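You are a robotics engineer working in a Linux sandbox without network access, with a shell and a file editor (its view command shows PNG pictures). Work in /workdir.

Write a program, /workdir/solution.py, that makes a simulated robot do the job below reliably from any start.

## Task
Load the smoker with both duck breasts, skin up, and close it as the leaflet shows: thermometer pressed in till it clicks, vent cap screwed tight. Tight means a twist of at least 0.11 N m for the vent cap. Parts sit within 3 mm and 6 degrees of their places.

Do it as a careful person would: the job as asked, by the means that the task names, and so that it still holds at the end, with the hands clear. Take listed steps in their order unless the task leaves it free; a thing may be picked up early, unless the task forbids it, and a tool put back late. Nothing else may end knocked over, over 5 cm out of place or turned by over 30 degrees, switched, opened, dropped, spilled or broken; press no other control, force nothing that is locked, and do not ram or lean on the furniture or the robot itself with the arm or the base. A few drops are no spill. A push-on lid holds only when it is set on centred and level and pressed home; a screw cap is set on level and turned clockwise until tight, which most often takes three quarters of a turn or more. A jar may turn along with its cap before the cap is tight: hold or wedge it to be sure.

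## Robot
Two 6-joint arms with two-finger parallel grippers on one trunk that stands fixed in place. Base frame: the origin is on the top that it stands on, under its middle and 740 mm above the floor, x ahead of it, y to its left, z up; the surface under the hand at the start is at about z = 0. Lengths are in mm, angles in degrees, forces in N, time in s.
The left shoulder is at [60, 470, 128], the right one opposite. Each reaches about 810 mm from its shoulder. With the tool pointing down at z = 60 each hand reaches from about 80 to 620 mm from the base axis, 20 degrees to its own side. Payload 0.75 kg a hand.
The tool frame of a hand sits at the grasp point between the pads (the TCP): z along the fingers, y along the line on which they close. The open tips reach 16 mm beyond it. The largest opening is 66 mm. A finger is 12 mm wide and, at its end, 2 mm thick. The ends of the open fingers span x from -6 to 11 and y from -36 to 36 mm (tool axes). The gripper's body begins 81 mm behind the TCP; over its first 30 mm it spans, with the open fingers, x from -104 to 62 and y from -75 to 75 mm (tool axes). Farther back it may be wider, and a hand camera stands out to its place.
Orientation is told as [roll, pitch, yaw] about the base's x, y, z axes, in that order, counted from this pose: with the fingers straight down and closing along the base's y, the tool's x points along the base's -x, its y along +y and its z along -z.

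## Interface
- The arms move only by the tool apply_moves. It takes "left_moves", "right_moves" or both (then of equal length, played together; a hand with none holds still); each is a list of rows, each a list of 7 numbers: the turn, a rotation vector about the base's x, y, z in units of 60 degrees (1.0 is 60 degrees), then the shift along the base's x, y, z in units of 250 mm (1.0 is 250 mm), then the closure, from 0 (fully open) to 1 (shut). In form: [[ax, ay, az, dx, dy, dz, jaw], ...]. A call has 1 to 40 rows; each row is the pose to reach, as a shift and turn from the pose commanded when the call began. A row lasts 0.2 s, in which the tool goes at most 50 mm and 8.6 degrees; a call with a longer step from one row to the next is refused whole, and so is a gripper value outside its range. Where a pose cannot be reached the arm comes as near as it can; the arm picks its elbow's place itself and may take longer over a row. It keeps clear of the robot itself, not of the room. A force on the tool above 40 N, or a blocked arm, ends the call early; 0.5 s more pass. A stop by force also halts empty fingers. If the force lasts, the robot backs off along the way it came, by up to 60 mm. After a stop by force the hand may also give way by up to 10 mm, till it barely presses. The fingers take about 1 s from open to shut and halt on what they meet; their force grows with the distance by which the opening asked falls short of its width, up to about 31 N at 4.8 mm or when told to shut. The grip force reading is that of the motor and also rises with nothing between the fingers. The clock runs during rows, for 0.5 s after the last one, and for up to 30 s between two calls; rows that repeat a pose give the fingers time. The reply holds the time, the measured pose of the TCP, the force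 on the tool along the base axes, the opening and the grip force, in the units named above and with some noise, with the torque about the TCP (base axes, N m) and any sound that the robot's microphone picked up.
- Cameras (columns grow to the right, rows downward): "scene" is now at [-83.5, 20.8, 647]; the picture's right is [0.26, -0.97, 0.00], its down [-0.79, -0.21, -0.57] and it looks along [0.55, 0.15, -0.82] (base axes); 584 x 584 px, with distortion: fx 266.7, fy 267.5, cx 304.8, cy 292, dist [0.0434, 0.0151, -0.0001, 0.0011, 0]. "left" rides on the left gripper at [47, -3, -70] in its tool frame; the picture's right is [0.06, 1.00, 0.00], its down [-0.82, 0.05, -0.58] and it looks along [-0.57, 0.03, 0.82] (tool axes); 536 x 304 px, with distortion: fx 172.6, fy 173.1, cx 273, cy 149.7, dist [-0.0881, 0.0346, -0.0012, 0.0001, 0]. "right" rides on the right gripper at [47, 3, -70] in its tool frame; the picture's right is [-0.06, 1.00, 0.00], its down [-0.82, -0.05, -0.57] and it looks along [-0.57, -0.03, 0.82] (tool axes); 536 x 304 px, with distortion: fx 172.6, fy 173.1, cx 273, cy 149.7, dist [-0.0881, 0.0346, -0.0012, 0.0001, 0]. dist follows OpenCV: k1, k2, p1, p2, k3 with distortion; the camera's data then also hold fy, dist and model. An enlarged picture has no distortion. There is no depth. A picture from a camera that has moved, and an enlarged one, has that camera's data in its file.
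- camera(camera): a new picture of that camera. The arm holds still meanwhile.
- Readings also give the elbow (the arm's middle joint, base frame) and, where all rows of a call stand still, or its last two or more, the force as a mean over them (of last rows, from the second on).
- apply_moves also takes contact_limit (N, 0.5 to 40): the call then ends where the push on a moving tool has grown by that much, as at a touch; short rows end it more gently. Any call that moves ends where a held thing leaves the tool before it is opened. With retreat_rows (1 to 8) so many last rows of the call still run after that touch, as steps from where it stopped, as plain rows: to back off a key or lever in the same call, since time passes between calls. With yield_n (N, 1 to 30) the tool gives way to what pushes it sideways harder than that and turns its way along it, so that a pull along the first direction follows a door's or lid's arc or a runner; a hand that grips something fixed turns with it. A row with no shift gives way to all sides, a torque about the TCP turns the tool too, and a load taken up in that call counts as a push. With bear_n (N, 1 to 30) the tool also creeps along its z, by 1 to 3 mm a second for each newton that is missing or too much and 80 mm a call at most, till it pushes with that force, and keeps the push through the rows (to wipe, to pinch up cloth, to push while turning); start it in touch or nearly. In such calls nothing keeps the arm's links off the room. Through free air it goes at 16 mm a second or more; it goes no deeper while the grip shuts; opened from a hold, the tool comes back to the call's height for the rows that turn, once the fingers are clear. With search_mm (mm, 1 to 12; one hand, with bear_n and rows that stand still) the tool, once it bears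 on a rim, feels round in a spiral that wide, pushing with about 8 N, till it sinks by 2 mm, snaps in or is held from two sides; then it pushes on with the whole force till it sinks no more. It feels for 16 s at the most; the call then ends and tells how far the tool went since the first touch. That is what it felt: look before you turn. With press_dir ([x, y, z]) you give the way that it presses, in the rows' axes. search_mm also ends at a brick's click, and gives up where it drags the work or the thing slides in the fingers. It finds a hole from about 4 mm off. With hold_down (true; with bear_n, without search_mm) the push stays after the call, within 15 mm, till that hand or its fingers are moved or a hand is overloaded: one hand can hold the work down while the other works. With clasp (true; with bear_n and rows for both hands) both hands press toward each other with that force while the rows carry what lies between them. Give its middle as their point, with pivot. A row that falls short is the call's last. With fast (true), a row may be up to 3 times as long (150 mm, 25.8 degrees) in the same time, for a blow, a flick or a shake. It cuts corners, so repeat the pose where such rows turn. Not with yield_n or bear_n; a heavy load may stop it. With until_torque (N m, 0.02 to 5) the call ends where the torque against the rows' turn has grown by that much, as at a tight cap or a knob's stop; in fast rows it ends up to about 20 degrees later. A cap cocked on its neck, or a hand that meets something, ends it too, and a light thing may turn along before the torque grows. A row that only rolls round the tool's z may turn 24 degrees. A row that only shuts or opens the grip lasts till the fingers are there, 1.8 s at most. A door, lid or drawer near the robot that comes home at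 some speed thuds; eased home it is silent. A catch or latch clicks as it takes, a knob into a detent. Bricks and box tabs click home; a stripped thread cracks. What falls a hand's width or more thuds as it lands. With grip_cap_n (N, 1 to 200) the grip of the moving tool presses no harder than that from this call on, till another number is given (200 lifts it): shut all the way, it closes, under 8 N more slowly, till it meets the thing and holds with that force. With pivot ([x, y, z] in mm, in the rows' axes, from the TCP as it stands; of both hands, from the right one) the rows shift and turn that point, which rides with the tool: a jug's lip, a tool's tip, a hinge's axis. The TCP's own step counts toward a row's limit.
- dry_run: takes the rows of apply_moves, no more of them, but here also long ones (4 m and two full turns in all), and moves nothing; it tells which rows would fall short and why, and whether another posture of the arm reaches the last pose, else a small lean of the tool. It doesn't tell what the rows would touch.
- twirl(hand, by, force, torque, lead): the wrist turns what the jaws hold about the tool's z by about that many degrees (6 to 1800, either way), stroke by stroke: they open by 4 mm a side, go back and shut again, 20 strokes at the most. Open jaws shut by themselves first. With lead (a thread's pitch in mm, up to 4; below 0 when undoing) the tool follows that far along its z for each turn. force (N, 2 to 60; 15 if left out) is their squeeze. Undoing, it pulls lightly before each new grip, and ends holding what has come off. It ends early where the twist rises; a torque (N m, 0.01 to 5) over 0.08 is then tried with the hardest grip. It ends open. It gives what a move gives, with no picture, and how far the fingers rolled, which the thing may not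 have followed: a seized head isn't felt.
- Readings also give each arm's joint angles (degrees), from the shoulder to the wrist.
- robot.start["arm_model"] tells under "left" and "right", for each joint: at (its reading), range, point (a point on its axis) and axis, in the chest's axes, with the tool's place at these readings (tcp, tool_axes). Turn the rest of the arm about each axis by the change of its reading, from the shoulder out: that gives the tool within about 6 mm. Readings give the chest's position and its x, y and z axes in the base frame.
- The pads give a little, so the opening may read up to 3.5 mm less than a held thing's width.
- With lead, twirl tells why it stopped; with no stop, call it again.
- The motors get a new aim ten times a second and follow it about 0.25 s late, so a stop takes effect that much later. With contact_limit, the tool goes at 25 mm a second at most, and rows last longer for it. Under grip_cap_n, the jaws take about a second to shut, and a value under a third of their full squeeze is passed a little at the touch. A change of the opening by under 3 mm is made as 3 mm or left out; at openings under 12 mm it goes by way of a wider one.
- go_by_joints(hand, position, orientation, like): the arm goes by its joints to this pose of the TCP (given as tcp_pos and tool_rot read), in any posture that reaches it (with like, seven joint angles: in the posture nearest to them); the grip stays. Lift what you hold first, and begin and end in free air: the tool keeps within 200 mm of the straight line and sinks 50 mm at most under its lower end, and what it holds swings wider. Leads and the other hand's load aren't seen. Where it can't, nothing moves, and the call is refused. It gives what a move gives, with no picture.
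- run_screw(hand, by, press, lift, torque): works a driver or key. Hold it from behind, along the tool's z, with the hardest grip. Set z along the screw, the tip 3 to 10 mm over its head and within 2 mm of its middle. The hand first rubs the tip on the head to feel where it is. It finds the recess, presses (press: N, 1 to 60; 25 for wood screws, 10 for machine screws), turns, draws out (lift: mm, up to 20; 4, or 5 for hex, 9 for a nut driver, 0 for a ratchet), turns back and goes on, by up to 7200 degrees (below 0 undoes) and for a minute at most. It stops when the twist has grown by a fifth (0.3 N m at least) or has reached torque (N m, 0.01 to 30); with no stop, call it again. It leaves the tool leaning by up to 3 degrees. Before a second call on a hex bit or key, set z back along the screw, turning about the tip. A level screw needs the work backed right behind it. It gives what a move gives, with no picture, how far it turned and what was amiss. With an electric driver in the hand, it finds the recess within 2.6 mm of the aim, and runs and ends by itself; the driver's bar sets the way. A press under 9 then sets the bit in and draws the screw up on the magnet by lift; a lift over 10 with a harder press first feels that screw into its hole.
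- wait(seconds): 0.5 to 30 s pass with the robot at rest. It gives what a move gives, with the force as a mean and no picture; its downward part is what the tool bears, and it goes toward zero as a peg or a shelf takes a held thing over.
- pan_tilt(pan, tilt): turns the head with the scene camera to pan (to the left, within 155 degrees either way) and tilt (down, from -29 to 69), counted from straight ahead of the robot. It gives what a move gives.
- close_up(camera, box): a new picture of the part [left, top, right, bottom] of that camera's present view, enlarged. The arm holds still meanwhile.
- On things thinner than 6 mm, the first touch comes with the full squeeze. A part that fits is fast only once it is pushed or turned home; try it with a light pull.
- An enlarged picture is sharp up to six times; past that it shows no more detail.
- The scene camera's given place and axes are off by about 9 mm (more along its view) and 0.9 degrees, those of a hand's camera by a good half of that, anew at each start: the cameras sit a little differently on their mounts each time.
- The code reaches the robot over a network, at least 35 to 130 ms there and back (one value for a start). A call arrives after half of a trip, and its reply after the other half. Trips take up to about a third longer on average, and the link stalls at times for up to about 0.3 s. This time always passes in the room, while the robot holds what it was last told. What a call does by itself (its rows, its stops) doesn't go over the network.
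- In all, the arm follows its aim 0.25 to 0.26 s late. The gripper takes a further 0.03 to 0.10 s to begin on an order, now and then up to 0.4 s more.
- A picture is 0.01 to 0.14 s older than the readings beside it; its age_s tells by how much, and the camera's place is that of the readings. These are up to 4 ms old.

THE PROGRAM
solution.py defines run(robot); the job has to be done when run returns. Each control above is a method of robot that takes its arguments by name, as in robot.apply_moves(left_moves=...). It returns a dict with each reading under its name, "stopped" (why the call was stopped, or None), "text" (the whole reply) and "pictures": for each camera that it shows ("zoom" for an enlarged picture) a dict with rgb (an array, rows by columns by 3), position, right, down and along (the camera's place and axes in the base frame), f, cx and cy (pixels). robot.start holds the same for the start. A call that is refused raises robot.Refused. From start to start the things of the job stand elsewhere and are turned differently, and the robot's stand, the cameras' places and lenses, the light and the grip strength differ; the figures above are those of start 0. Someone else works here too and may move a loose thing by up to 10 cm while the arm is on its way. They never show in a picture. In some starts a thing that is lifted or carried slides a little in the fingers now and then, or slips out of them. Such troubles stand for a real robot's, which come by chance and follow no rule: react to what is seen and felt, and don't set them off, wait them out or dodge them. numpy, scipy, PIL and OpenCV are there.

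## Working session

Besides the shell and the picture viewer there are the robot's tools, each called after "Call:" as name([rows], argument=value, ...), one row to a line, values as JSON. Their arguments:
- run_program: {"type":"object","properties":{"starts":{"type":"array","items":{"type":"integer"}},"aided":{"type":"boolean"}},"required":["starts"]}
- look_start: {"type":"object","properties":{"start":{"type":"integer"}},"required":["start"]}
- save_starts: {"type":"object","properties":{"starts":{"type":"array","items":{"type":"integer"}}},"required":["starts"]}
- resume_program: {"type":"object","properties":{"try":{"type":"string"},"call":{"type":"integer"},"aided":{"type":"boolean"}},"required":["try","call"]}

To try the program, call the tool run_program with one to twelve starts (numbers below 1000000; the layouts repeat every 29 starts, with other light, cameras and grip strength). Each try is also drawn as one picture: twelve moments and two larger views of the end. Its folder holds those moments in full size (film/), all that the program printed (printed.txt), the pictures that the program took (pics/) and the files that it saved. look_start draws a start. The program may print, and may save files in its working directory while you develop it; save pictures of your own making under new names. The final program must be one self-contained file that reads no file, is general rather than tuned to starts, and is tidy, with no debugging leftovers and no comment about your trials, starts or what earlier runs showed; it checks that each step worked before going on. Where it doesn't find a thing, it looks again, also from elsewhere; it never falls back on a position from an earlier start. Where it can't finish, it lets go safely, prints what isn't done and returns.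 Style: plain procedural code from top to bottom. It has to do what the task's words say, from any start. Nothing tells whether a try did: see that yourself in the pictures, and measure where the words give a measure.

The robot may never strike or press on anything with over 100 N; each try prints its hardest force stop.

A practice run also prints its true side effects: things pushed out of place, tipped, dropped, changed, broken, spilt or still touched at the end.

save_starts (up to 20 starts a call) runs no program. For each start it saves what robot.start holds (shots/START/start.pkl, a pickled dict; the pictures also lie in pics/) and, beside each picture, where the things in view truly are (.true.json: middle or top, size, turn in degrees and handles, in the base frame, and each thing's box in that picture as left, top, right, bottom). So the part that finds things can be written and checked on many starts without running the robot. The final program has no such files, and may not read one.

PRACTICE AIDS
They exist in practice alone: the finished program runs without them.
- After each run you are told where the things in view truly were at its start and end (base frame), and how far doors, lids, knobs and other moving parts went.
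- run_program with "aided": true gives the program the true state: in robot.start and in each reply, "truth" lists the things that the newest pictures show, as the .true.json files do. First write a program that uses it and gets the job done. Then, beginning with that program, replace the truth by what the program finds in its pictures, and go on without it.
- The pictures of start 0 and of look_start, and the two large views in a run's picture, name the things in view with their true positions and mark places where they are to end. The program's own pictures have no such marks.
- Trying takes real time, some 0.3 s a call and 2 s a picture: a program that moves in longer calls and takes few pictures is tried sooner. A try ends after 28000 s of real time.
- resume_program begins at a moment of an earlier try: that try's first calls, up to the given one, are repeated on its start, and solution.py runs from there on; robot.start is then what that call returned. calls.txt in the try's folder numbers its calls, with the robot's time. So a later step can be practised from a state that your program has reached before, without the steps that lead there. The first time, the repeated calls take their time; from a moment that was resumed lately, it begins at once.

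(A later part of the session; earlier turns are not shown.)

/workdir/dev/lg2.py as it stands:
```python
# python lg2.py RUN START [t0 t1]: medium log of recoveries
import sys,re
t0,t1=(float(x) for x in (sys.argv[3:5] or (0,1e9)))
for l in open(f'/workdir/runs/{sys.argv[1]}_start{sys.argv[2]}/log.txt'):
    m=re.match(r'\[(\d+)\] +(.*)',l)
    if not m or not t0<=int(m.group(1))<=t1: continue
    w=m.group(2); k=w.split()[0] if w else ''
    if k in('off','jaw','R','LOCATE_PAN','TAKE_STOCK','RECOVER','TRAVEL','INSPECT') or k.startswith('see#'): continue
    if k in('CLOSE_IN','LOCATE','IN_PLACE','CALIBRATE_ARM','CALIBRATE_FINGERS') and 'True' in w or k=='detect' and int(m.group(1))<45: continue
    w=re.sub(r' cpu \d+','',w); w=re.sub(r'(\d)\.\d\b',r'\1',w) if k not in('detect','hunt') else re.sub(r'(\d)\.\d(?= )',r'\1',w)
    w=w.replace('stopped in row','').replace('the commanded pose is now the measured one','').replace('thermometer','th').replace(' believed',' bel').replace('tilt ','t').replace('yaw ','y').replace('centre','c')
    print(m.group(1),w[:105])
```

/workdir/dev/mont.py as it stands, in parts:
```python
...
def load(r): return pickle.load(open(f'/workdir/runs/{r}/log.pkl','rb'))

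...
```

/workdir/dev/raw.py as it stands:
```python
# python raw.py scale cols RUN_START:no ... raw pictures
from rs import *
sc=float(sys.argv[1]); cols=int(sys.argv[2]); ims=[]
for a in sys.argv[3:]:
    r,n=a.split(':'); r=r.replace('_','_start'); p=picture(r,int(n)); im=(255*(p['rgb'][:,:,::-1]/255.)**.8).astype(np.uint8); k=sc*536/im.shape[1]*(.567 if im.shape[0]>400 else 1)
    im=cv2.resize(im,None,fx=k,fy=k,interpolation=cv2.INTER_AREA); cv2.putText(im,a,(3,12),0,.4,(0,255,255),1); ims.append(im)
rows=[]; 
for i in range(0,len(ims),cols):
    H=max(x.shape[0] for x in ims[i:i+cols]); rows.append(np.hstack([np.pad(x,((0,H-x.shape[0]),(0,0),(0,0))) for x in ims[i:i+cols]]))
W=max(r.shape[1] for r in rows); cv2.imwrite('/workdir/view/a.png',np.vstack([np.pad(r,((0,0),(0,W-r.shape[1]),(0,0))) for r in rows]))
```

```bash
cd /workdir/dev; cat harness.py; sed -n 1,400p ../runs/039_start1166/log.txt | awk -F'[][]' '$2>=56 && $2<=175' | cut -c1-230
```

```text
from off import *
LOG=open('log.txt','w'); N=[0]; VIEWS=[]
os.makedirs('ov',exist_ok=True)
def pr(*a): print(f"[{state['reply'].get('t',0):.0f}]",*a,file=LOG,flush=True)
def f1(v): return ' '.join(f'{x:.1f}' for x in np.ravel(v))
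def wrap(name,after):
    g=getattr(P,name)
    def w(*a,**k):
        r=g(*a,**k); after(r,*a,**k); return r
    setattr(P,name,w); globals()[name]=w
_fit=P.fit; LAST={}
def fitw(views,T,root,*a,**k):
    r=_fit(views,T,root,*a,**k); LAST.update(T0=T,T=T@twist(root@r[0]),sup=r[2],m=norm(r[0]),d=root@r[0]); return r
P.fit=fitw
_snap=P.snap
def snapw(cam,box=None):
    p=_snap(cam,box); N[0]+=1; p['no']=N[0]; return p
P.snap=snapw
def m_after(r,p,cam,name,*a,**k):
    q=LAST['sup'].mean() if len(LAST['sup']) else 0; sc=screens_for(name,cam+' camera')
    if 'no' not in p: return
    pr(f"  see#{p['no']} {cam[0]} {name} {'ok' if r else 'FAIL' if r is False else 'none'} q{q:.2f} n{len(LAST['sup'])} m{LAST['m']:.1f} d {f1(LAST['d'])}")
    p['ov']=overlay(p,kind_of(name),LAST['T'],sc,im=p.get('ov'),col=(0,0,255) if 'ov' not in p else (0,255,0))
    im=p['ov'].copy(); cv2.putText(im,f"#{p['no']} {name} {q:.2f} t{state['reply'].get('t',0):.0f}",(4,16),0,.5,(0,255,255),1); cv2.imwrite(f"ov/{p['no']:03d}.jpg",im)
    VIEWS.append(dict(no=p['no'],name=name,cam=cam,T=LAST['T'],T0=LAST['T0'],q=q,ok=bool(r),sc=sc,f=p['f'],cx=p['cx'],cy=p['cy'],mask=np.packbits(p['mask']<1e4),held=holder(name),W=where(name)))
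wrap('measure',m_after)
DRV=[]
def r_after(r,reply):
    if 'drive' in state: DRV.append({h:(state['drive'][h].get('command',state['q'][h]).copy(),state['q'][h].copy(),reply[h+'_wrist_force'],reply[h+'_moment'],reply['t']) for h in HANDS})
    if reply.get('stopped'): pr('  STOP',reply['stopped'])
    t=reply.get('text','')
    for l in t.split('\n'):
        if any(w in l.lower() for w in('heard','short','felt')): pr('  TEXT',l[:200])
wrap('note_reply',r_after)
_sj=P.set_jaw
def set_jaw(h,w,**k):
    T=where(h); r=_sj(h,w,**k); pr(f"  jaw {h[0]} {w:.0f} -> {r} F{state['reply'][h+'_gripper_force']} moved {f1((where(h)-T)[:3,3])}"); return r
P.set_jaw=set_jaw
wrap('offset',lambda r,n,T: pr('  off',n,f1(r),'xy',f1((inv(where('pan'))@where(n))[:2,3]),'F',(state['reply'][holder(n)+'_wrist_force'][2],round(state['errors'][SLOT[holder(n)][16]],2)) if holder(n) else ''))
for n in('take','put','calibrate_fingers','calibrate_arm','close_in','set_down','hand_over','seated','inspect','locate','take_stock','locate_pan','press_thermometer','tighten_cap','screw_stroke','recover','install','in_place','lay_aside','nudge'):
    wrap(n,lambda r,*a,n=n,**k: pr(n.upper(),*[x for x in a if isinstance(x,str)],r,f'cpu {time.process_time():.0f}'))
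P.FINISH.update(thermometer=P.press_thermometer,cap=P.tighten_cap)
wrap('travel',lambda r,h,T: r or pr('TRAVEL',h,False))
wrap('plan',lambda r,n,*a,**k: pr('PLAN',n,*((r[0],r[2],f'lean {tilt_of(r[1]@DOWN):.0f}',f1(r[3][:3,3]),f'{yaw_of(r[3]):.0f}','span %.0f'%norm(wrist_of(r[0],where(n)@r[1]))) if r else ['none'])))
def d_after(r,n,pics,cam,*a):
    pr('  detect',n,cam,f"#{pics[0].get('no')} {r[0]:.2f}",*([f1(r[1][:3,3]),f'yaw {yaw_of(r[1]):.0f} tilt {tilt_of(r[1]):.0f}'] if r[1] is not None else []))
wrap('detect',d_after)
TRACE=[0]
def s_after(r,h,*a,**k):
    if TRACE[0]:
        R=state['reply']; pr('    R',f1(where(h)[:3,3]),'F',R[h+'_wrist_force'],'Mz %.3f'%P.twist_felt(h),'q5 %.0f'%state['q'][h][5],'w',R[h+'_width'],R[h+'_gripper_force'])
wrap('send',s_after)
def traced(n):
    g=getattr(P,n)
    def w(*a):
        TRACE[0]=1; r=g(*a); TRACE[0]=0; return r
    setattr(P,n,w); return w
traced('screw_stroke'); P.FINISH['thermometer']=traced('press_thermometer')
def dump(): pickle.dump(VIEWS,open('views.pkl','wb')); pickle.dump(DRV,open('drv.pkl','wb'))
def report(robot,only=None,far=125):
    r=robot.close_up(camera='scene',box=[0,0,584,584]); N[0]+=1
    if not r.get('truth'): return
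    tr=truths(r['truth']); json.dump(r['truth'],open(f'truth_{N[0]}.json','w'))
    if 'pan' not in tr: return
    pan=truepose(tr['pan'])
    for n,t in tr.items():
        d=inv(pan)@truepose(t); d=d if abs(yaw_of(inv(pan)@where('pan')))<90 else turn(z=180)@d
        if n!='pan' and norm(d[:2,3])<far and (only is None or kind_of(only)==kind_of(n)): pr('TRUE',n,f1(d[:3,3]),f"yaw {yaw_of(d):.0f} tilt {t['tilt']}",*(['centre',f1(t['centre'])] if far>200 else []),'| believed',*([f1((inv(where('pan'))@where(only or n))[:3,3]),f'tilt {tilt_of(where(only or n)):.0f}'] if (only or n) in state['poses'] else []))
wrap('hunt',lambda r,n,pics,cam,*a,**k: pr('  hunt',n,cam,f"#{pics[0].get('no')} {r[0]:.2f}",*([f1(r[1][:3,3]),f'yaw {yaw_of(r[1]):.0f} tilt {tilt_of(r[1]):.0f}'] if r[1] is not None else [])))
wrap('mend_contents',lambda r,*a: r and pr('MEND',r,False))

def keep_state(tag,**more): pickle.dump(more|{k:v for k,v in state.items() if k not in('robot','lens','before','reply')}|{'reply':{k:v for k,v in state['reply'].items() if k!='pictures'}},open(f"state_{tag}.pkl",'wb'))
wrap('plan',lambda r,n,*a,**k: r or keep_state(f"{n}_{state['reply'].get('t',0):.0f}"))

_hunt=P.hunt
def huntw(n,pics,cam,points,radius,covered=None,former=None):
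    keep_state(f"hunt_{n}_{cam}_{pics[0].get('no')}",args=(n,[p.get('no') for p in pics],cam,points,radius,former and [p.get('no') for p in former]))
    return _hunt(n,pics,cam,points,radius,covered,former)
P.hunt=huntw
wrap('level_places',lambda r,c,n: pr('  level',c,n,*[f1(x) for x in r]))
[59]   see#39 s lid ok q0.75 n225 m0.0 d 0.0 0.0 -0.0 0.0 0.0 -0.0
[59] LOCATE lid True cpu 19
[59] PLAN lid left seat lean 40 0.0 0.0 87.5 0 span 546
[76]   jaw l 61 -> 61.0 F0.0 moved -0.7 -0.1 -1.3
[76]   see#40 l lid ok q0.84 n129 m1.1 d -2.7 1.3 -3.6 -0.4 0.7 0.2
[78]   see#41 l lid ok q0.81 n121 m0.4 d -0.3 0.1 0.4 -0.1 0.1 -0.1
[80]   see#42 l lid ok q0.81 n109 m1.2 d -0.6 -0.4 0.3 0.2 -0.1 0.1
[80] CLOSE_IN lid left True cpu 24
[82]   jaw l 0 -> 37.0 F22.8 moved 0.8 -0.7 -0.0
[84]   see#43 l lid ok q0.76 n93 m0.4 d 0.4 0.4 0.1 0.6 -0.6 -0.0
[84] TAKE lid left True cpu 25
[84] PLAN lid left seat lean 39 0.0 0.0 87.5 0 span 551
[88]   STOP stopped in row 4 (left hand): the force on the tool passed its limit at 40 N (the readings are from after the stop); the commanded pose is now the measured one
[88] TRAVEL left False
[88] PUT lid False cpu 28
[92]   STOP stopped in row 4 (left hand): the force on the tool passed its limit at 40 N (the readings are from after the stop); the commanded pose is now the measured one
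[92] TRAVEL left False
[92]   see#52 s pan ok q0.63 n240 m0.5 d 0.0 -0.1 0.1 -0.0 -0.0 0.0
[92] LOCATE_PAN True cpu 29
[92]   see#53 s tray ok q0.48 n136 m0.9 d -0.0 0.4 0.4 -0.1 0.2 -0.1
[92]   see#54 s rack ok q0.40 n199 m0.7 d 0.3 -0.4 -0.2 -0.0 0.0 0.1
[92]   see#55 s duck1 ok q0.66 n98 m0.2 d 0.1 0.2 0.4 0.0 -0.2 -0.1
[92]   see#56 s duck2 ok q0.60 n97 m0.2 d 0.0 -0.0 -0.1 -0.1 0.1 0.0
[92]   see#57 s cup ok q0.69 n55 m0.4 d 0.4 0.3 -0.5 0.1 -0.1 -0.0
[92]   see#58 s cap ok q0.83 n64 m0.3 d 0.2 -0.1 -0.7 -0.0 0.2 0.0
[92]   see#59 s puck none q0.00 n0 m0.0 d 0.0 0.0 0.0 0.0 0.0 0.0
[92]   see#60 s thermometer ok q0.67 n94 m0.3 d -0.4 -0.4 0.7 -0.0 -0.2 0.0
[92] TAKE_STOCK lid True cpu 30
[92] RECOVER lid True cpu 30
[92] TRUE lid -88.4 -297.0 19.5 yaw -125 tilt 2 centre 435.0 -77.0 39.0 | believed -86.1 -291.5 13.5 tilt 8
[92] PLAN lid left seat lean 39 0.0 0.0 87.5 180 span 556
[100]   STOP stopped in row 5 (left hand): the force on the tool passed its limit at 40 N (the readings are from after the stop); the commanded pose is now the measured one
[100] TRAVEL left False
[100] PUT lid False cpu 34
[104]   STOP stopped in row 4 (left hand): the force on the tool passed its limit at 40 N (the readings are from after the stop); the commanded pose is now the measured one
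[104] TRAVEL left False
[104]   see#70 s pan ok q0.64 n246 m0.2 d 0.0 -0.0 -0.0 -0.0 0.0 0.0
[104] LOCATE_PAN True cpu 35
[104]   see#71 s tray ok q0.48 n136 m0.7 d 0.0 0.2 0.2 -0.0 0.1 -0.1
[104]   see#72 s rack ok q0.41 n197 m0.6 d 0.3 -0.3 -0.1 -0.0 0.1 0.0
[104]   see#73 s duck1 ok q0.64 n98 m0.2 d 0.1 0.1 0.3 0.0 -0.1 -0.0
[104]   see#74 s duck2 ok q0.61 n97 m0.2 d -0.1 -0.1 -0.4 -0.1 0.1 0.1
[104]   see#75 s cup ok q0.70 n57 m0.3 d 0.3 0.2 -0.4 0.1 -0.1 -0.0
[104]   see#76 s cap ok q0.83 n64 m0.2 d 0.1 -0.1 -0.4 -0.0 0.1 0.0
[104]   see#77 s puck none q0.00 n0 m0.0 d 0.0 0.0 0.0 0.0 0.0 0.0
[104]   see#78 s thermometer ok q0.68 n94 m0.2 d -0.3 -0.2 0.5 0.0 -0.1 -0.0
[104] TAKE_STOCK lid True cpu 36
[104] RECOVER lid True cpu 36
[104] TRUE lid -88.5 -292.0 36.5 yaw -126 tilt 1 centre 432.0 -73.0 56.0 | believed -87.3 -285.6 31.9 tilt 11
[104] PLAN lid left seat lean 39 0.0 0.0 87.5 0 span 565
[110]   STOP stopped in row 5 (left hand): the force on the tool passed its limit at 40 N (the readings are from after the stop); the commanded pose is now the measured one
[110] TRAVEL left False
[110] PUT lid False cpu 39
[114]   STOP stopped in row 4 (left hand): the force on the tool passed its limit at 40 N (the readings are from after the stop); the commanded pose is now the measured one
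[114] TRAVEL left False
[114]   see#88 s pan ok q0.65 n251 m0.2 d 0.0 -0.0 -0.0 -0.0 0.0 0.0
[114] LOCATE_PAN True cpu 40
[114]   see#89 s tray ok q0.50 n136 m0.6 d 0.0 0.1 0.1 -0.0 0.1 -0.1
[114]   see#90 s rack ok q0.41 n194 m0.4 d 0.1 -0.2 -0.1 -0.0 0.0 0.0
[114]   see#91 s duck1 ok q0.63 n98 m0.1 d 0.1 0.1 0.2 0.0 -0.1 -0.0
[114]   see#92 s duck2 ok q0.61 n97 m0.1 d -0.1 -0.1 -0.3 -0.1 0.1 0.1
[114]   see#93 s cup ok q0.70 n57 m0.2 d 0.2 0.2 -0.3 0.1 -0.1 -0.0
[114]   see#94 s cap ok q0.83 n64 m0.2 d 0.1 -0.0 -0.3 -0.0 0.0 0.0
[114]   see#95 s puck none q0.00 n0 m0.0 d 0.0 0.0 0.0 0.0 0.0 0.0
[114]   see#96 s thermometer ok q0.70 n94 m0.2 d -0.2 -0.2 0.4 0.0 -0.0 0.0
[114] TAKE_STOCK lid True cpu 41
[114] RECOVER lid True cpu 41
[114] TRUE lid -87.5 -285.4 63.5 yaw -126 tilt 3 centre 429.0 -67.0 83.0 | believed -86.4 -279.1 60.5 tilt 14
[114] PLAN lid left seat lean 39 0.0 0.0 87.5 180 span 575
[121]   STOP stopped in row 5 (left hand): the force on the tool passed its limit at 40 N (the readings are from after the stop); the commanded pose is now the measured one
[121] TRAVEL left False
[121] PUT lid False cpu 44
[125]   STOP stopped in row 5 (left hand): the force on the tool passed its limit at 40 N (the readings are from after the stop); the commanded pose is now the measured one
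[125] TRAVEL left False
[125]   see#106 s pan ok q0.67 n268 m0.3 d 0.1 -0.0 0.0 -0.0 -0.0 0.0
[125] LOCATE_PAN True cpu 45
[125]   see#107 s tray ok q0.49 n135 m0.4 d 0.0 0.0 0.1 -0.0 0.1 -0.0
[125]   see#108 s rack ok q0.42 n188 m0.4 d 0.1 -0.1 -0.0 -0.0 0.0 0.0
[125]   see#109 s duck1 ok q0.64 n98 m0.1 d 0.0 0.1 0.1 0.0 -0.1 -0.0
[125]   see#110 s duck2 ok q0.60 n97 m0.2 d 0.1 0.0 0.0 -0.0 0.0 -0.0
[125]   see#111 s cup ok q0.69 n61 m0.2 d 0.2 0.2 -0.3 0.1 -0.1 -0.0
[125]   see#112 s cap ok q0.84 n64 m0.1 d 0.1 -0.0 -0.2 -0.0 0.0 0.0
[125]   see#113 s puck none q0.00 n0 m0.0 d 0.0 0.0 0.0 0.0 0.0 0.0
[125]   see#114 s thermometer ok q0.69 n94 m0.1 d -0.2 -0.2 0.3 0.0 -0.0 0.0
[125] TAKE_STOCK lid True cpu 47
[125] RECOVER lid True cpu 47
[125] TRUE lid -89.8 -288.7 117.5 yaw -126 tilt 2 centre 429.0 -71.0 137.0 | believed -89.2 -282.8 113.0 tilt 12
[125] PLAN lid left seat lean 39 0.0 0.0 87.5 0 span 588
[132]   STOP stopped in row 8 (left hand): the force on the tool passed its limit at 40 N (the readings are from after the stop); the commanded pose is now the measured one
[132] TRAVEL left False
[132] PUT lid False cpu 49
[159]   see#116 l lid FAIL q0.44 n77 m2.1 d 1.5 0.7 -3.3 4.8 -6.8 1.4
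[159]   see#116 l lid ok q0.76 n79 m2.8 d 6.2 5.4 -11.4 8.8 -10.4 -0.1
[159]   see#125 s pan ok q0.67 n370 m0.5 d 0.1 0.0 0.0 0.0 0.1 -0.0
[159] LOCATE_PAN True cpu 51
[159]   see#126 s tray ok q0.51 n134 m0.3 d -0.1 0.1 0.2 0.1 0.0 -0.0
[159]   see#127 s rack ok q0.51 n32 m0.3 d 0.1 -0.1 -0.2 0.0 -0.0 -0.0
[159]   see#128 s duck1 ok q0.66 n98 m0.3 d 0.1 0.2 0.2 0.0 0.0 -0.0
[159]   see#129 s duck2 ok q0.59 n97 m0.3 d 0.1 0.0 0.1 0.0 -0.0 -0.0
[159]   see#130 s cup ok q0.63 n116 m0.6 d -0.3 -0.5 0.7 -0.0 -0.1 0.0
[159]   see#131 s cap ok q0.83 n64 m0.1 d 0.0 0.0 -0.1 -0.0 0.0 0.0
[159]   see#132 s puck none q0.00 n0 m0.0 d 0.0 0.0 0.0 0.0 0.0 0.0
[159]   see#133 s thermometer ok q0.70 n94 m0.1 d -0.2 -0.1 0.3 0.0 -0.0 -0.0
[159] TAKE_STOCK lid True cpu 52
[159] RECOVER lid True cpu 52
[159] TRUE lid 54.1 194.1 178.5 yaw -126 tilt 5 centre 270.0 407.0 198.0 | believed 53.7 191.6 176.4 tilt 5
[159] PLAN lid left seat lean 26 0.0 0.0 87.5 180 span 290
[166]   see#135 l lid ok q0.82 n80 m0.4 d 0.1 0.0 -0.3 0.1 -0.1 -0.1
[166]   see#135 l pan none q0.00 n0 m0.0 d 0.0 0.0 0.0 0.0 0.0 0.0
[166]   see#136 s lid ok q0.67 n145 m1.6 d 1.2 0.7 2.8 0.4 0.3 -0.1
[166]   see#136 s pan ok q0.59 n77 m0.6 d 0.1 -0.1 -0.0 0.1 -0.0 0.0
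[168]   see#137 l lid ok q0.82 n80 m0.3 d 0.0 0.0 -0.2 0.0 -0.1 -0.0
[168]   see#137 l pan none q0.00 n0 m0.0 d 0.0 0.0 0.0 0.0 0.0 0.0
[168]   see#138 s lid ok q0.65 n151 m1.1 d 0.2 -0.4 0.3 -0.0 0.1 0.2
[168]   see#138 s pan ok q0.67 n77 m0.5 d 0.1 -0.1 -0.0 0.0 -0.0 0.0
[168]   off lid 0.3 20.0 0.6 xy -0.2 0.3 F (-7.1, np.float64(0.08))
[172]   see#139 l lid ok q0.79 n80 m0.2 d 0.0 0.1 -0.1 0.0 -0.1 -0.1
[172]   see#139 l pan none q0.00 n0 m0.0 d 0.0 0.0 0.0 0.0 0.0 0.0
[172]   see#140 s lid ok q0.67 n149 m0.9 d 0.6 -0.4 -0.3 -0.3 0.1 0.1
[172]   see#140 s pan ok q0.64 n69 m0.4 d 0.1 -0.0 -0.0 0.0 -0.0 0.0
[172]   off lid 0.5 10.5 0.2 xy -0.5 0.2 F (-1.5, np.float64(0.08))
[173]   see#141 l lid ok q0.83 n80 m0.2 d -0.1 -0.0 -0.1 -0.1 0.1 -0.1
[173]   see#141 l pan none q0.00 n0 m0.0 d 0.0 0.0 0.0 0.0 0.0 0.0
[173]   see#142 s lid ok q0.69 n145 m1.5 d -1.5 0.6 -0.6 0.0 0.3 0.1
[173]   see#142 s pan ok q0.59 n35 m0.4 d -0.0 -0.0 -0.1 0.0 -0.1 0.0
[173]   off lid 1.4 -0.4 0.1 xy 0.8 -1.1 F (2.0, np.float64(0.09))
[173] PUT lid True cpu 55
[175]   jaw l 47 -> 46.9 F0.1 moved -0.3 0.0 -0.0
```

```bash
cd /workdir/dev; python - <<'E'
import pickle,numpy as np,os
print(os.listdir('../runs/039_start1166')[:6])
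D=pickle.load(open('../runs/039_start1166/drv.pkl','rb'))
np.set_printoptions(precision=1,suppress=True,linewidth=200)
for d in D:
    c,q,F,M,t=d['left']
    if 75<t<162: print(round(t,1),'cmd',c,'q',q,'F',F,'M',M)
E
grep -n "" ../runs/039_start1166/calls.txt | sed -n 60,72p | cut -c1-200; python raw.py 1 3 039_1166:42 039_1166:43 039_1166:48 039_1166:49 039_1166:52 039_1166:116
```

```text
['state_hunt_thermometer_left_204.pkl', 'state_hunt_thermometer_right_180.pkl', 'state_hunt_thermometer_left_360.pkl', 'state_hunt_thermometer_scene_234.pkl', 'state_hunt_thermometer_scene_186.pkl', 'state_hunt_thermometer_left_262.pkl']
76.0 cmd [-59.3  33.8  75.6  17.   31.9 153.4] q [-59.3  34.   75.9  16.5  31.7 153.8] F [0.8, -2.1, 3.3] M [0.1, 0.01, 0.05]
77.7 cmd [-57.9  41.   67.9  15.8  32.6 155.3] q [-58.1  40.9  69.5  15.8  32.4 155. ] F [-8.9, 12.8, 0.9] M [0.2, 0.05, 0.0]
78.5 cmd [-58.4  41.1  67.6  15.8  32.6 155.3] q [-58.3  41.6  68.3  15.6  32.9 155.4] F [-7.4, 15.1, -0.3] M [-0.18, -0.12, -0.07]
80.0 cmd [-57.4  47.1  61.   14.7  32.5 156.7] q [-57.7  47.5  62.1  15.1  32.7 156.3] F [-8.8, 13.6, 1.7] M [0.14, 0.1, 0.09]
81.5 cmd [-57.4  47.1  61.   14.7  32.5 156.7] q [-57.5  47.6  61.8  14.3  32.7 157. ] F [-7.2, 9.6, 1.4] M [0.27, 0.02, 0.07]
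83.5 cmd [-57.4  41.5  58.9  13.   36.5 159.1] q [-57.6  47.5  60.   13.2  37.  158.8] F [8.3, -14.6, -15.2] M [0.19, 0.07, 0.06]
88.2 cmd [-55.8  22.3  84.9  25.6 101.3  42.4] q [-57.4  47.2  60.   11.9  40.1 160. ] F [-1.3, 1.4, -0.8] M [0.3, 0.21, 0.07]
90.1 cmd [-57.4  41.2  56.7  11.   44.  161.6] q [-57.5  47.1  57.1  10.6  43.3 161.6] F [7.9, -12.7, -16.5] M [-0.17, -0.1, -0.03]
92.1 cmd [-48.3  -8.8 100.9   2.4  56.5  19.9] q [-57.4  47.1  57.7  10.3  44.7 162.2] F [-7.1, 12.4, -3.3] M [0.1, 0.14, 0.0]
99.8 cmd [-45.2   5.9  69.7 -12.5  79.5  45.9] q [-57.4  47.1  57.8  10.1  46.7 163. ] F [-9.0, 13.9, -4.7] M [0.08, 0.08, 0.02]
101.7 cmd [-57.4  41.3  54.1   9.4  50.9 164.4] q [-57.6  47.1  52.8   8.9  51.1 164.8] F [6.7, -11.9, -15.6] M [-0.13, -0.12, -0.03]
103.9 cmd [-48.  -12.1  92.3   2.   70.5  26.7] q [-57.5  46.9  53.3   8.6  52.1 165.3] F [-7.5, 13.3, -4.7] M [0.32, 0.14, 0.05]
110.1 cmd [-55.8  22.5  84.8  25.7 101.2  42.5] q [-57.5  47.   52.2   8.4  55.1 165.6] F [3.8, -6.3, -1.5] M [0.18, 0.21, 0.01]
112.1 cmd [-57.5  41.8  47.4   8.   59.9 166.8] q [-57.6  46.8  46.9   8.1  60.2 166.7] F [6.1, -9.8, -12.6] M [-0.17, -0.13, -0.03]
114.2 cmd [-48.2 -10.9  90.4   2.6  73.3  26.9] q [-57.6  46.8  47.3   8.2  61.  166.7] F [-0.9, 2.0, -3.5] M [0.18, 0.22, 0.01]
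120.9 cmd [-44.8   6.8  67.6 -13.1  83.5  47.4] q [-57.6  46.8  47.2   8.1  61.9 167. ] F [-3.8, 8.3, -3.7] M [0.2, 0.26, 0.02]
122.9 cmd [-57.6  42.3  40.9   7.7  67.3 168.2] q [-57.7  46.7  39.5   7.5  67.9 168.1] F [2.4, -3.6, -10.2] M [-0.15, -0.14, 0.01]
125.2 cmd [-50.5  -5.   83.6   3.6  74.1  48.3] q [-57.7  46.2  38.8   7.4  68.4 168.5] F [-11.8, 19.6, -9.2] M [-0.03, -0.08, 0.0]
132.1 cmd [-55.8  22.5  84.8  25.7 101.3  42.5] q [-57.7  46.   36.9   7.2  72.2 169. ] F [-2.9, 5.1, -3.2] M [0.28, 0.13, 0.01]
134.8 cmd [-57.7  41.6  30.3   7.1  77.8 170. ] q [-57.8  45.2  29.4   7.2  78.  170. ] F [-1.3, 1.3, -11.8] M [-0.2, -0.15, 0.02]
144.1 cmd [-55.6  14.9  56.8   6.2  78.1 123.9] q [-56.5  19.3  52.7   7.9  80.3 123.5] F [11.1, -17.4, 6.6] M [0.19, 0.17, 0.02]
150.7 cmd [-43.1 -18.6  98.5  -0.3  72.1 -19.2] q [-42.8 -13.9  92.6  -1.   78.1 -18.8] F [6.8, -8.4, 2.6] M [0.28, 0.2, -0.03]
158.1 cmd [   2.7  -46.1  135.6  -22.1   68.1 -125.9] q [   4.2  -45.5  133.3  -23.4   70.5 -125.5] F [7.8, 2.8, 1.1] M [0.09, 0.26, -0.05]
158.8 cmd [   2.7  -46.1  135.6  -22.1   68.1 -125.9] q [   4.1  -45.6  133.6  -23.2   70.5 -125.5] F [-1.0, 0.2, -3.3] M [-0.04, -0.17, 0.09]
60:60 78.5 s close_up
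61:61 80.0 s apply_moves
62:62 80.0 s close_up
63:63 81.5 s apply_moves
64:64 83.5 s apply_moves
65:65 83.5 s close_up
66:66 88.2 s apply_moves
67:67 90.1 s apply_moves
68:68 92.1 s apply_moves
69:69 92.2 s close_up
70:70 92.2 s close_up
71:71 92.3 s close_up
72:72 92.4 s close_up
```

View /workdir/view/a.png

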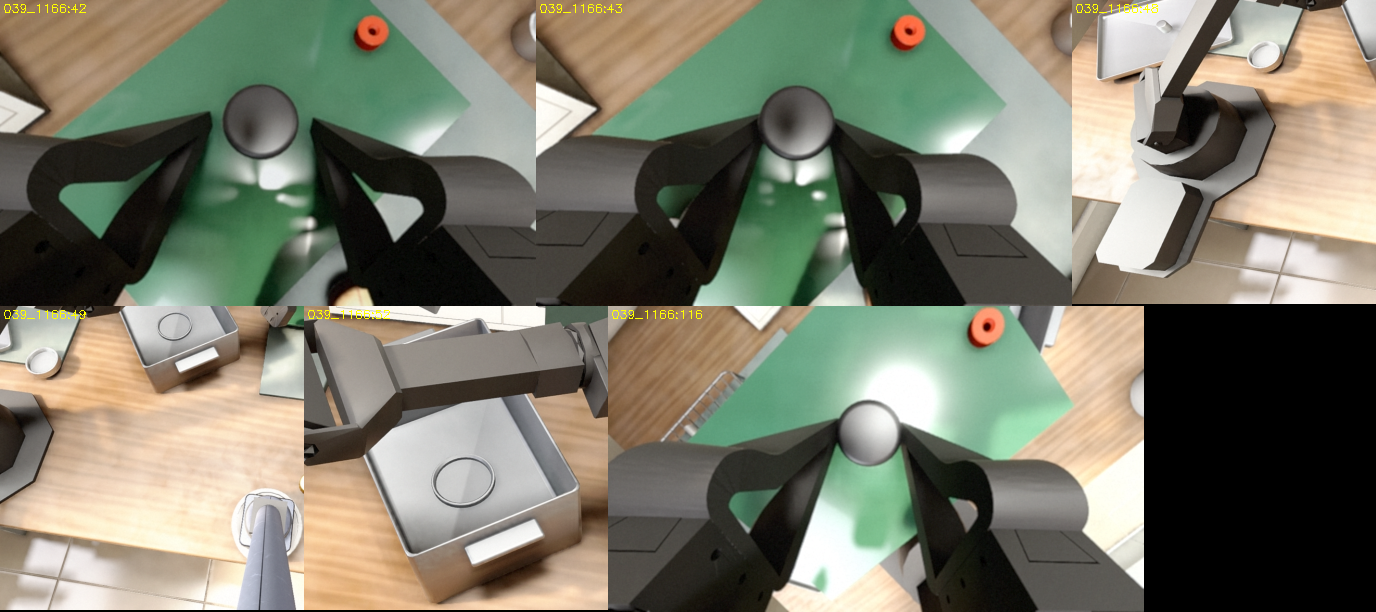

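```bash
cd /workdir/dev; awk -F'[][]' '$2>=296 && $2<=442' ../runs/039_start1166/log.txt | grep -v " s \(tray\|rack\|duck\|cup\|cap\|puck\)" | cut -c1-200
```

```text
[299]   STOP FORCED left the tool thermometer 260.0 125.2 167.3
[301] TRAVEL right False
[301] PUT thermometer False cpu 108
[303]   jaw r 54 -> 54.1 F0.2 moved -0.1 -0.2 -0.1
[311]   see#194 s pan ok q0.74 n81 m0.3 d -0.0 0.0 -0.1 -0.0 0.0 -0.0
[311] LOCATE_PAN True cpu 108
[311]   detect thermometer scene #186 0.23 189.8 -335.9 4.3 yaw -0 tilt 2
[311]   hunt thermometer scene #186 -0.00 333.2 217.8 65.6 yaw 4 tilt 16
[311]   hunt thermometer scene #186 0.17 320.1 -375.7 19.8 yaw -2 tilt 83
[311]   hunt thermometer scene #186 0.46 94.3 364.5 18.4 yaw -3 tilt 92
[311]   detect thermometer scene #186 0.25 168.6 123.0 99.0 yaw 32 tilt 58
[311]   see#202 s thermometer ok q0.67 n124 m0.7 d 5.6 -0.1 2.5 -0.9 -0.8 -0.1
[311] TAKE_STOCK thermometer True cpu 119
[311] RECOVER thermometer True cpu 119
[311] TRUE thermometer -139.5 257.6 -2.0 yaw -108 tilt 92 centre 75.0 348.0 23.0 | believed -117.4 253.8 23.0 tilt 93
[311]   off thermometer 255.6 -48.7 92.7 xy -117.4 253.8 F 
[311]   off thermometer 255.6 -48.7 92.7 xy -117.4 253.8 F 
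[330]   jaw l 66 -> 65.9 F0.0 moved 0.2 0.4 -1.1
[330]   detect thermometer left #204 0.34 235.2 503.1 56.6 yaw 97 tilt 169
[330]   hunt thermometer left #204 0.29 192.9 459.2 12.6 yaw 0 tilt 30
[330]   detect thermometer left #205 0.13 253.4 578.9 5.5 yaw -120 tilt 57
[330]   hunt thermometer left #205 0.19 214.7 519.8 61.8 yaw -3 tilt 170
[330] INSPECT thermometer False cpu 126
[344]   jaw l 66 -> 65.9 F0.0 moved 0.5 0.1 0.5
[344]   detect thermometer left #206 0.26 520.9 355.1 1.5 yaw 0 tilt 3
[344]   hunt thermometer left #206 0.19 492.0 402.5 -8.0 yaw -0 tilt 44
[344]   detect thermometer left #207 0.27 506.9 400.2 1.0 yaw 0 tilt 43
[344]   hunt thermometer left #207 0.26 500.9 399.8 -6.5 yaw 7 tilt 42
[344]   see#208 l thermometer FAIL q0.37 n129 m1.7 d 17.5 -1.0 -10.5 0.1 -0.2 0.0
[344]   see#208 l thermometer FAIL q0.39 n129 m2.0 d 21.2 -1.1 -10.4 0.1 -0.2 0.0
[344] INSPECT thermometer True cpu 134
[356]   jaw l 66 -> 65.9 F0.0 moved -0.3 0.1 -0.7
[356]   detect thermometer left #209 0.17 521.2 362.0 0.7 yaw 0 tilt 3
[356]   hunt thermometer left #209 0.24 546.3 375.4 79.6 yaw 11 tilt 138
[356]   detect thermometer left #210 0.16 525.7 406.0 4.9 yaw -0 tilt 3
[356]   hunt thermometer left #210 0.34 590.5 385.7 24.9 yaw 4 tilt 88
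[356]   see#211 l thermometer FAIL q0.41 n126 m1.8 d 15.0 8.6 0.1 0.2 -0.3 -0.1
[356]   see#211 l thermometer FAIL q0.42 n126 m1.7 d 16.2 8.8 0.1 0.2 -0.3 -0.1
[356] INSPECT thermometer True cpu 142
[356] LOCATE thermometer True cpu 142
[356] PLAN thermometer none
[356] NUDGE thermometer None cpu 148
[374]   see#220 s pan ok q0.76 n81 m0.3 d 0.0 0.0 -0.1 -0.0 0.0 0.0
[374] LOCATE_PAN True cpu 149
[374]   detect thermometer scene #212 0.23 189.9 -335.9 4.3 yaw -0 tilt 2
[374]   hunt thermometer scene #212 0.31 458.1 314.9 38.6 yaw -3 tilt 44
[374]   hunt thermometer scene #212 0.17 319.9 -375.6 19.7 yaw -2 tilt 83
[374]   hunt thermometer scene #212 0.33 94.3 364.5 18.5 yaw -3 tilt 92
[374]   detect thermometer scene #212 0.26 166.8 122.5 100.0 yaw 32 tilt 61
[374]   hunt thermometer scene #212 0.33 91.6 357.6 31.6 yaw -2 tilt 94
[374]   see#228 s thermometer ok q0.67 n124 m0.6 d 5.2 -0.1 2.3 -0.9 -0.7 -0.1
[374] TAKE_STOCK thermometer True cpu 193
[374] RECOVER thermometer True cpu 193
[374] TRUE thermometer -139.5 257.6 -2.0 yaw -108 tilt 92 centre 75.0 348.0 23.0 | believed -117.2 253.9 22.7 tilt 93
[374]   off thermometer 255.7 -49.0 92.7 xy -117.2 253.9 F 
[374]   off thermometer 255.7 -49.0 92.7 xy -117.2 253.9 F 
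[414]   jaw l 66 -> 65.9 F0.1 moved 0.1 0.4 -1.4
[414]   detect thermometer left #230 0.33 237.8 499.6 52.0 yaw -29 tilt 178
[414]   hunt thermometer left #230 0.27 191.6 458.6 12.4 yaw 0 tilt 29
[414]   detect thermometer left #231 0.30 174.1 479.4 8.0 yaw 0 tilt 9
[414]   hunt thermometer left #231 0.25 308.8 549.1 5.7 yaw -2 tilt 10
[414]   see#232 l thermometer FAIL q0.34 n129 m0.5 d 3.4 3.4 -0.3 -0.1 -0.0 0.0
[414]   see#232 l thermometer FAIL q0.30 n112 m2.5 d -12.6 15.8 15.9 -5.1 -6.4 -0.5
[414] INSPECT thermometer True cpu 203
[414] LOCATE thermometer True cpu 203
[414] PLAN thermometer left seat lean 24 98.5 0.0 -15.5 105 span 252
[435]   jaw l 66 -> 65.9 F0.0 moved -0.5 0.3 -0.7
[435]   see#233 l thermometer FAIL q0.13 n64 m1.8 d 13.0 -5.4 6.1 2.3 5.1 0.5
[435]   see#233 l thermometer FAIL q0.12 n64 m1.6 d 13.6 -4.0 6.8 1.2 4.5 0.2
[435] CLOSE_IN thermometer left False cpu 205
[436]   jaw l 66 -> 65.9 F0.2 moved -0.3 0.0 -0.2
[438] TAKE thermometer left False cpu 205
[441]   see#242 s pan ok q0.75 n81 m0.3 d -0.0 0.0 -0.1 -0.0 0.0 0.0
[441] LOCATE_PAN True cpu 206
[441]   detect thermometer scene #234 0.24 161.6 -325.5 -1.0 yaw -30 tilt 55
[441]   hunt thermometer scene #234 0.31 92.4 359.6 28.0 yaw -0 tilt 94
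[441]   hunt thermometer scene #234 0.17 320.1 -375.5 19.8 yaw -2 tilt 83
[441]   hunt thermometer scene #234 0.29 94.5 364.7 18.4 yaw -3 tilt 92
[441]   detect thermometer scene #234 0.25 167.0 122.4 100.1 yaw 32 tilt 61
[441]   hunt thermometer scene #234 0.30 91.8 357.9 31.3 yaw -2 tilt 94
[441]   see#250 s thermometer ok q0.71 n123 m0.3 d -3.0 -1.3 -0.5 -0.8 0.6 0.0
[441] TAKE_STOCK thermometer True cpu 254
[441] RECOVER thermometer True cpu 254
[441] TRUE thermometer -139.5 257.6 -2.0 yaw -108 tilt 92 centre 75.0 348.0 23.0 | believed -118.1 253.3 24.7 tilt 93
[441]   off thermometer 255.2 -47.0 92.8 xy -118.1 253.3 F 
[441]   off thermometer 255.2 -47.0 92.8 xy -118.1 253.3 F 
```

```bash
cd /workdir/dev; python raw.py 0.85 3 039_1166:202 039_1166:204 039_1166:205 039_1166:230 039_1166:231 039_1166:233 039_1166:228
```

```text
(no output)
```

View /workdir/view/a.png

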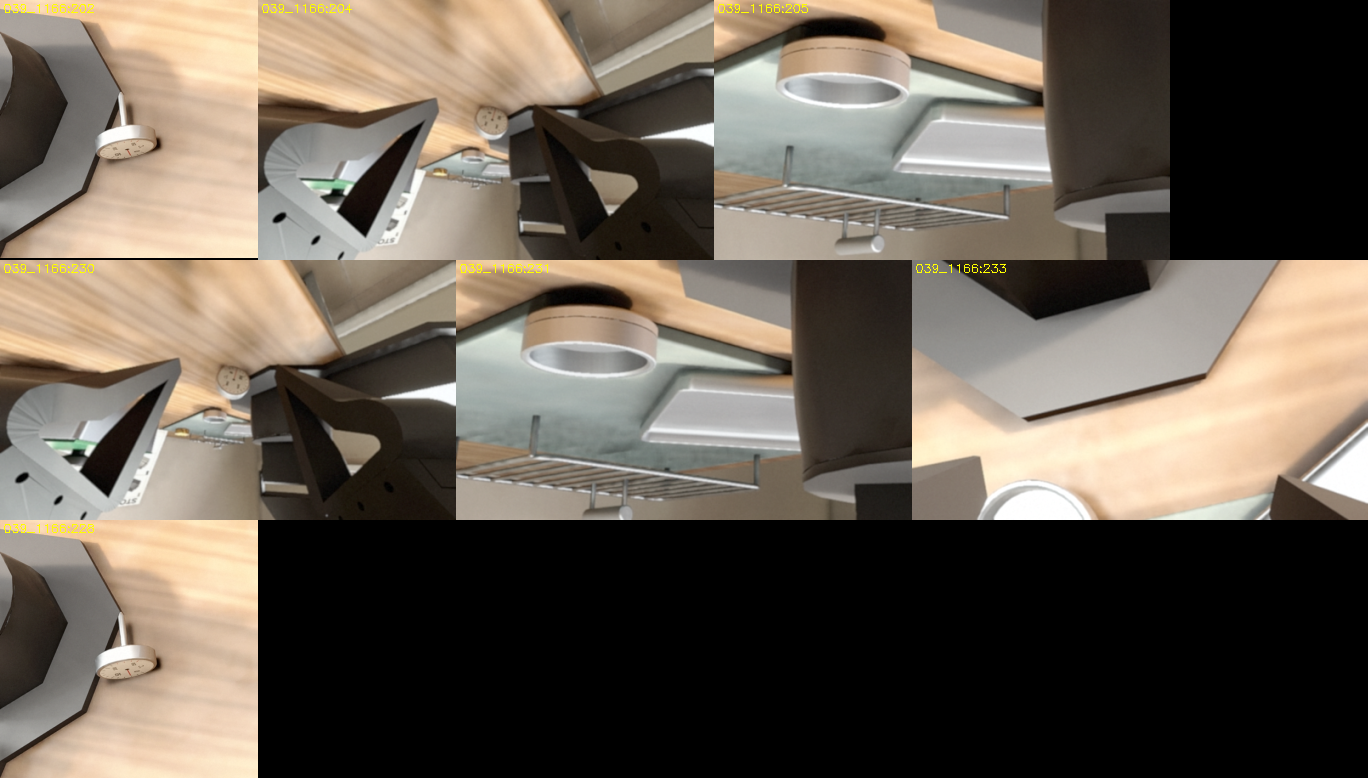

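```bash
cd /workdir/dev; cat rs.py; python lg2.py 039 1164 2>/dev/null | grep -v "detect\|hunt" | cut -c1-110 | tail -130
```

```text
# restore a pickled state of a run
from off import *
def restore(run,tag):
    f=sorted(glob.glob(f'/workdir/runs/{run}/state_{tag}*.pkl'))[0]; S=pickle.load(open(f,'rb')); fake(run); args=S.pop('args',None); state.update(S); return args
def picture(run,no,F={}):
    if run not in F: F[run]=sorted(glob.glob(f'/workdir/runs/{run}/pics/*_zoom.png'),key=lambda f:int(f.split('/')[-1].split('_')[0]))
    f=F[run][no-1]; p=json.load(open(f[:-3]+'json')); p['rgb']=cv2.imread(f)[:,:,::-1].copy(); p['no']=no; return p
def why(name,inverted=False,top=12):
    src=where(name); wide,narrow=(gripper_cloud(w) for w in grip_of(name,np.eye(4)@DOWN)[2:]); out=[]
    for h in HANDS:
        for g,e in grasps(kind_of(name),inverted):
            T=src@g; s=max(strain(h,p) for p in (T,shift(z=hover_height(name,src))@T,T@shift(z=-45)))
            if s==np.inf or tilt_of(T@DOWN)>75: continue
            c=clearance(h,wide,[T@shift(z=-z) for z in (0,20,45)]+[shift(z=30)@T],[name],[(BULK[kind_of(name)],src)])
            out.append((c.min(),h,tilt_of(T@DOWN),tilt_of(g@DOWN),s,c,T[:3,3]))
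    for o in sorted(out,key=lambda o:-o[0])[:top]: print(o[1],'tool tilt %.0f lean %.0f strain %.1f'%o[2:5],o[5],o[6])
def why2(name,inverted=False,top=8):
    src=where(name); wide=gripper_cloud(grip_of(name,DOWN)[2]); out=[]
    for h in HANDS:
        for g,e in grasps(kind_of(name),inverted,True):
            T=src@g; s=max(strain(h,p) for p in (T,shift(z=hover_height(name,src))@T,T@shift(z=-45)))
            if s==np.inf: continue
            poses=[T@shift(z=-z) for z in (0,20,45)]+[shift(z=30)@T]; ex=[(BULK[kind_of(name)],src),pan_wall(T)]
            out.append((clearance(h,wide,poses,[name],ex).min(),h,T,g,poses,ex))
    for c,h,T,g,poses,ex in sorted(out,key=lambda o:-o[0])[:top]:
        per=np.array([clearance(h,p[None],poses,[name],ex) for p in wide]); i,j=np.unravel_index(per.argmin(),per.shape)
        print(h,'c %.1f tool tilt %.0f'%(c,tilt_of(T@DOWN)),g[:3,3],'worst',wide[i],j,'pan frame',carry(inv(where('pan'))@poses[j],wide[i,:3]))
66 PLAN lid right seat lean 16 0 0 87 0 span 462
81 TAKE lid right True
81 PLAN lid right seat lean 16 0 0 87 0 span 473
105 PUT lid True
122 SEATED lid right True
122 TRUE lid 1 0 87 y-0 t0 | bel 0 1 87 t0
122 INSTALL lid True
130 PLAN th right seat lean 40 98 0 -15 30 span 274
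148 TAKE th right True
148 PLAN th right seat lean 41 98 0 -15 30 span 295
151 TEXT heard: thud
151 STOP FORCED left the tool th 316 -149 150
153 PUT th False
161 TRUE th -136 -222 59 y153 t180 c 303 -194 34 | bel -134 -226 50 t180
183 PLAN th right hand lean 164 260 0 260 -0 span 438
203 TAKE th right True
203 PLAN th right hand lean 164 260 0 260 -0 span 453
208 STOP FORCED left the tool th 274 -55 216
210 HAND_OVER th False
218 TRUE th -31 -102 -12 y-94 t62 c 348 -41 13 | bel -300 -479 67 t134
258 PLAN th right table lean 80 90 -93 0 -75 span 224
300 CLOSE_IN th right False
303 TAKE th right False
307 TRUE th -31 -102 -12 y-94 t62 c 348 -41 13 | bel -30 -67 -1 t68
345 PLAN th none
371 NUDGE th None
376 TRUE th -1 -105 -12 y-85 t62 c 376 -27 13 | bel -306 -448 98 t134
416 PLAN th none
433 NUDGE th None
436 TRUE th -1 -105 -12 y-85 t62 c 376 -27 13 | bel -306 -448 98 t134
509 PLAN th left seat lean 8 98 0 -15 -30 span 278
527 CLOSE_IN th left False
530 TAKE th left False
533 TRUE th -1 -105 -12 y-85 t62 c 376 -27 13 | bel 81 33 52 t95
561 PLAN th none
561 NUDGE th None
581 TRUE th -1 -105 -12 y-85 t62 c 376 -27 13 | bel 83 33 52 t95
610 PLAN th none
610 NUDGE th None
631 TRUE th -1 -105 -12 y-85 t62 c 376 -27 13 | bel 137 -108 -4 t44
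658 PLAN th right table lean 80 90 -93 0 75 span 533
707 CLOSE_IN th right False
710 TAKE th right False
720 TRUE th -1 -105 -12 y-85 t62 c 376 -27 13 | bel 114 -161 -5 t44
747 PLAN th none
747 NUDGE th None
764 TRUE th -1 -105 -12 y-85 t62 c 376 -27 13 | bel 88 33 53 t95
802 PLAN th left seat lean 24 98 0 -15 -150 span 286
818 CLOSE_IN th left False
821 TAKE th left False
826 TRUE th -1 -105 -12 y-85 t62 c 376 -27 13 | bel 88 33 53 t95
891 PLAN th left seat lean 8 98 0 -15 -60 span 281
904 CLOSE_IN th left False
907 TAKE th left False
911 TRUE th -1 -105 -12 y-85 t62 c 376 -27 13 | bel -300 -478 65 t134
911 INSTALL th False
949 PLAN cap right seat lean 8 -88 0 15 -15 span 383
962 TAKE cap right True
962 PLAN cap right seat lean 9 -88 0 15 -15 span 391
965 STOP FORCED left the tool cap 256 -126 162
968 PUT cap False
976 TRUE cap -105 -104 17 y139 t180 c 281 -70 9 | bel -105 -99 1 t1
994 PLAN cap right seat lean 16 -88 0 15 -30 span 407
1013 TAKE cap right True
1013 PLAN cap right seat lean 17 -88 0 15 -30 span 447
1015 TEXT heard: thud
1015 STOP FORCED left the tool cap 270 -62 160
1017 PUT cap False
1026 TRUE cap -100 -107 17 y139 t180 c 287 -71 9 | bel -99 -103 -2 t1
1044 PLAN cap right seat lean 16 -88 0 15 -45 span 415
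1061 TAKE cap right True
1061 PLAN cap right seat lean 17 -88 0 15 -45 span 421
1128 PUT cap False
1135 TRUE cap -260 -406 202 y180 t179 c 269 -409 194 | bel -259 -400 183 t1
1135 PLAN cap right seat lean 23 -88 0 15 -75 span 313
1215 PUT cap False
1222 TRUE cap -264 -407 213 y180 t178 c 266 -412 205 | bel -261 -402 194 t2
1222 PLAN cap right seat lean 30 -88 0 15 -15 span 276
1309 PUT cap False
1316 TRUE cap -261 -412 215 y129 t176 c 270 -415 207 | bel -261 -404 196 t4
1316 PLAN cap right seat lean 33 -88 0 15 -90 span 326
1405 PUT cap False
1412 TRUE cap -248 -412 217 y180 t175 c 282 -410 209 | bel -246 -409 197 t4
1412 PLAN cap right seat lean 30 -88 0 15 15 span 265
1516 PUT cap False
1522 TRUE cap -258 -412 216 y124 t179 c 273 -414 208 | bel -259 -405 197 t0
1522 PLAN cap right seat lean 30 -88 0 15 -120 span 365
1646 PUT cap False
1652 TRUE cap -257 -402 214 y-117 t179 c 270 -404 206 | bel -255 -398 195 t2
1652 PLAN cap right seat lean 30 -88 0 15 45 span 271
1777 PUT cap False
1785 TRUE cap -256 -410 216 y90 t179 c 274 -411 208 | bel -257 -404 198 t1
1785 PLAN cap right seat lean 30 -88 0 15 -150 span 386
1799 PUT cap False
1808 TRUE cap -264 -397 221 y-90 t176 c 261 -403 213 | bel -262 -398 201 t6
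1808 PLAN cap right seat lean 36 -88 0 15 -45 span 291
2023 PUT cap False
2031 TEXT heard: thud
2037 TRUE cap -403 -488 17 y-27 t176 c 174 -544 9 | bel -261 -478 28 t127
2080 PLAN cap right seat lean 8 -88 0 15 15 span 219
2092 CLOSE_IN cap right False
2095 TAKE cap right False
2099 TRUE cap -403 -488 17 y-27 t176 c 174 -544 9 | bel -255 -465 19 t53
2099 INSTALL cap False
2099 TRUE lid -1 1 87 y-0 t0 | bel 0 4 88 t1
2099 TRUE th -1 -105 -12 y-85 t62 | bel -337 -308 40 t64
2099 END ['lid']
```

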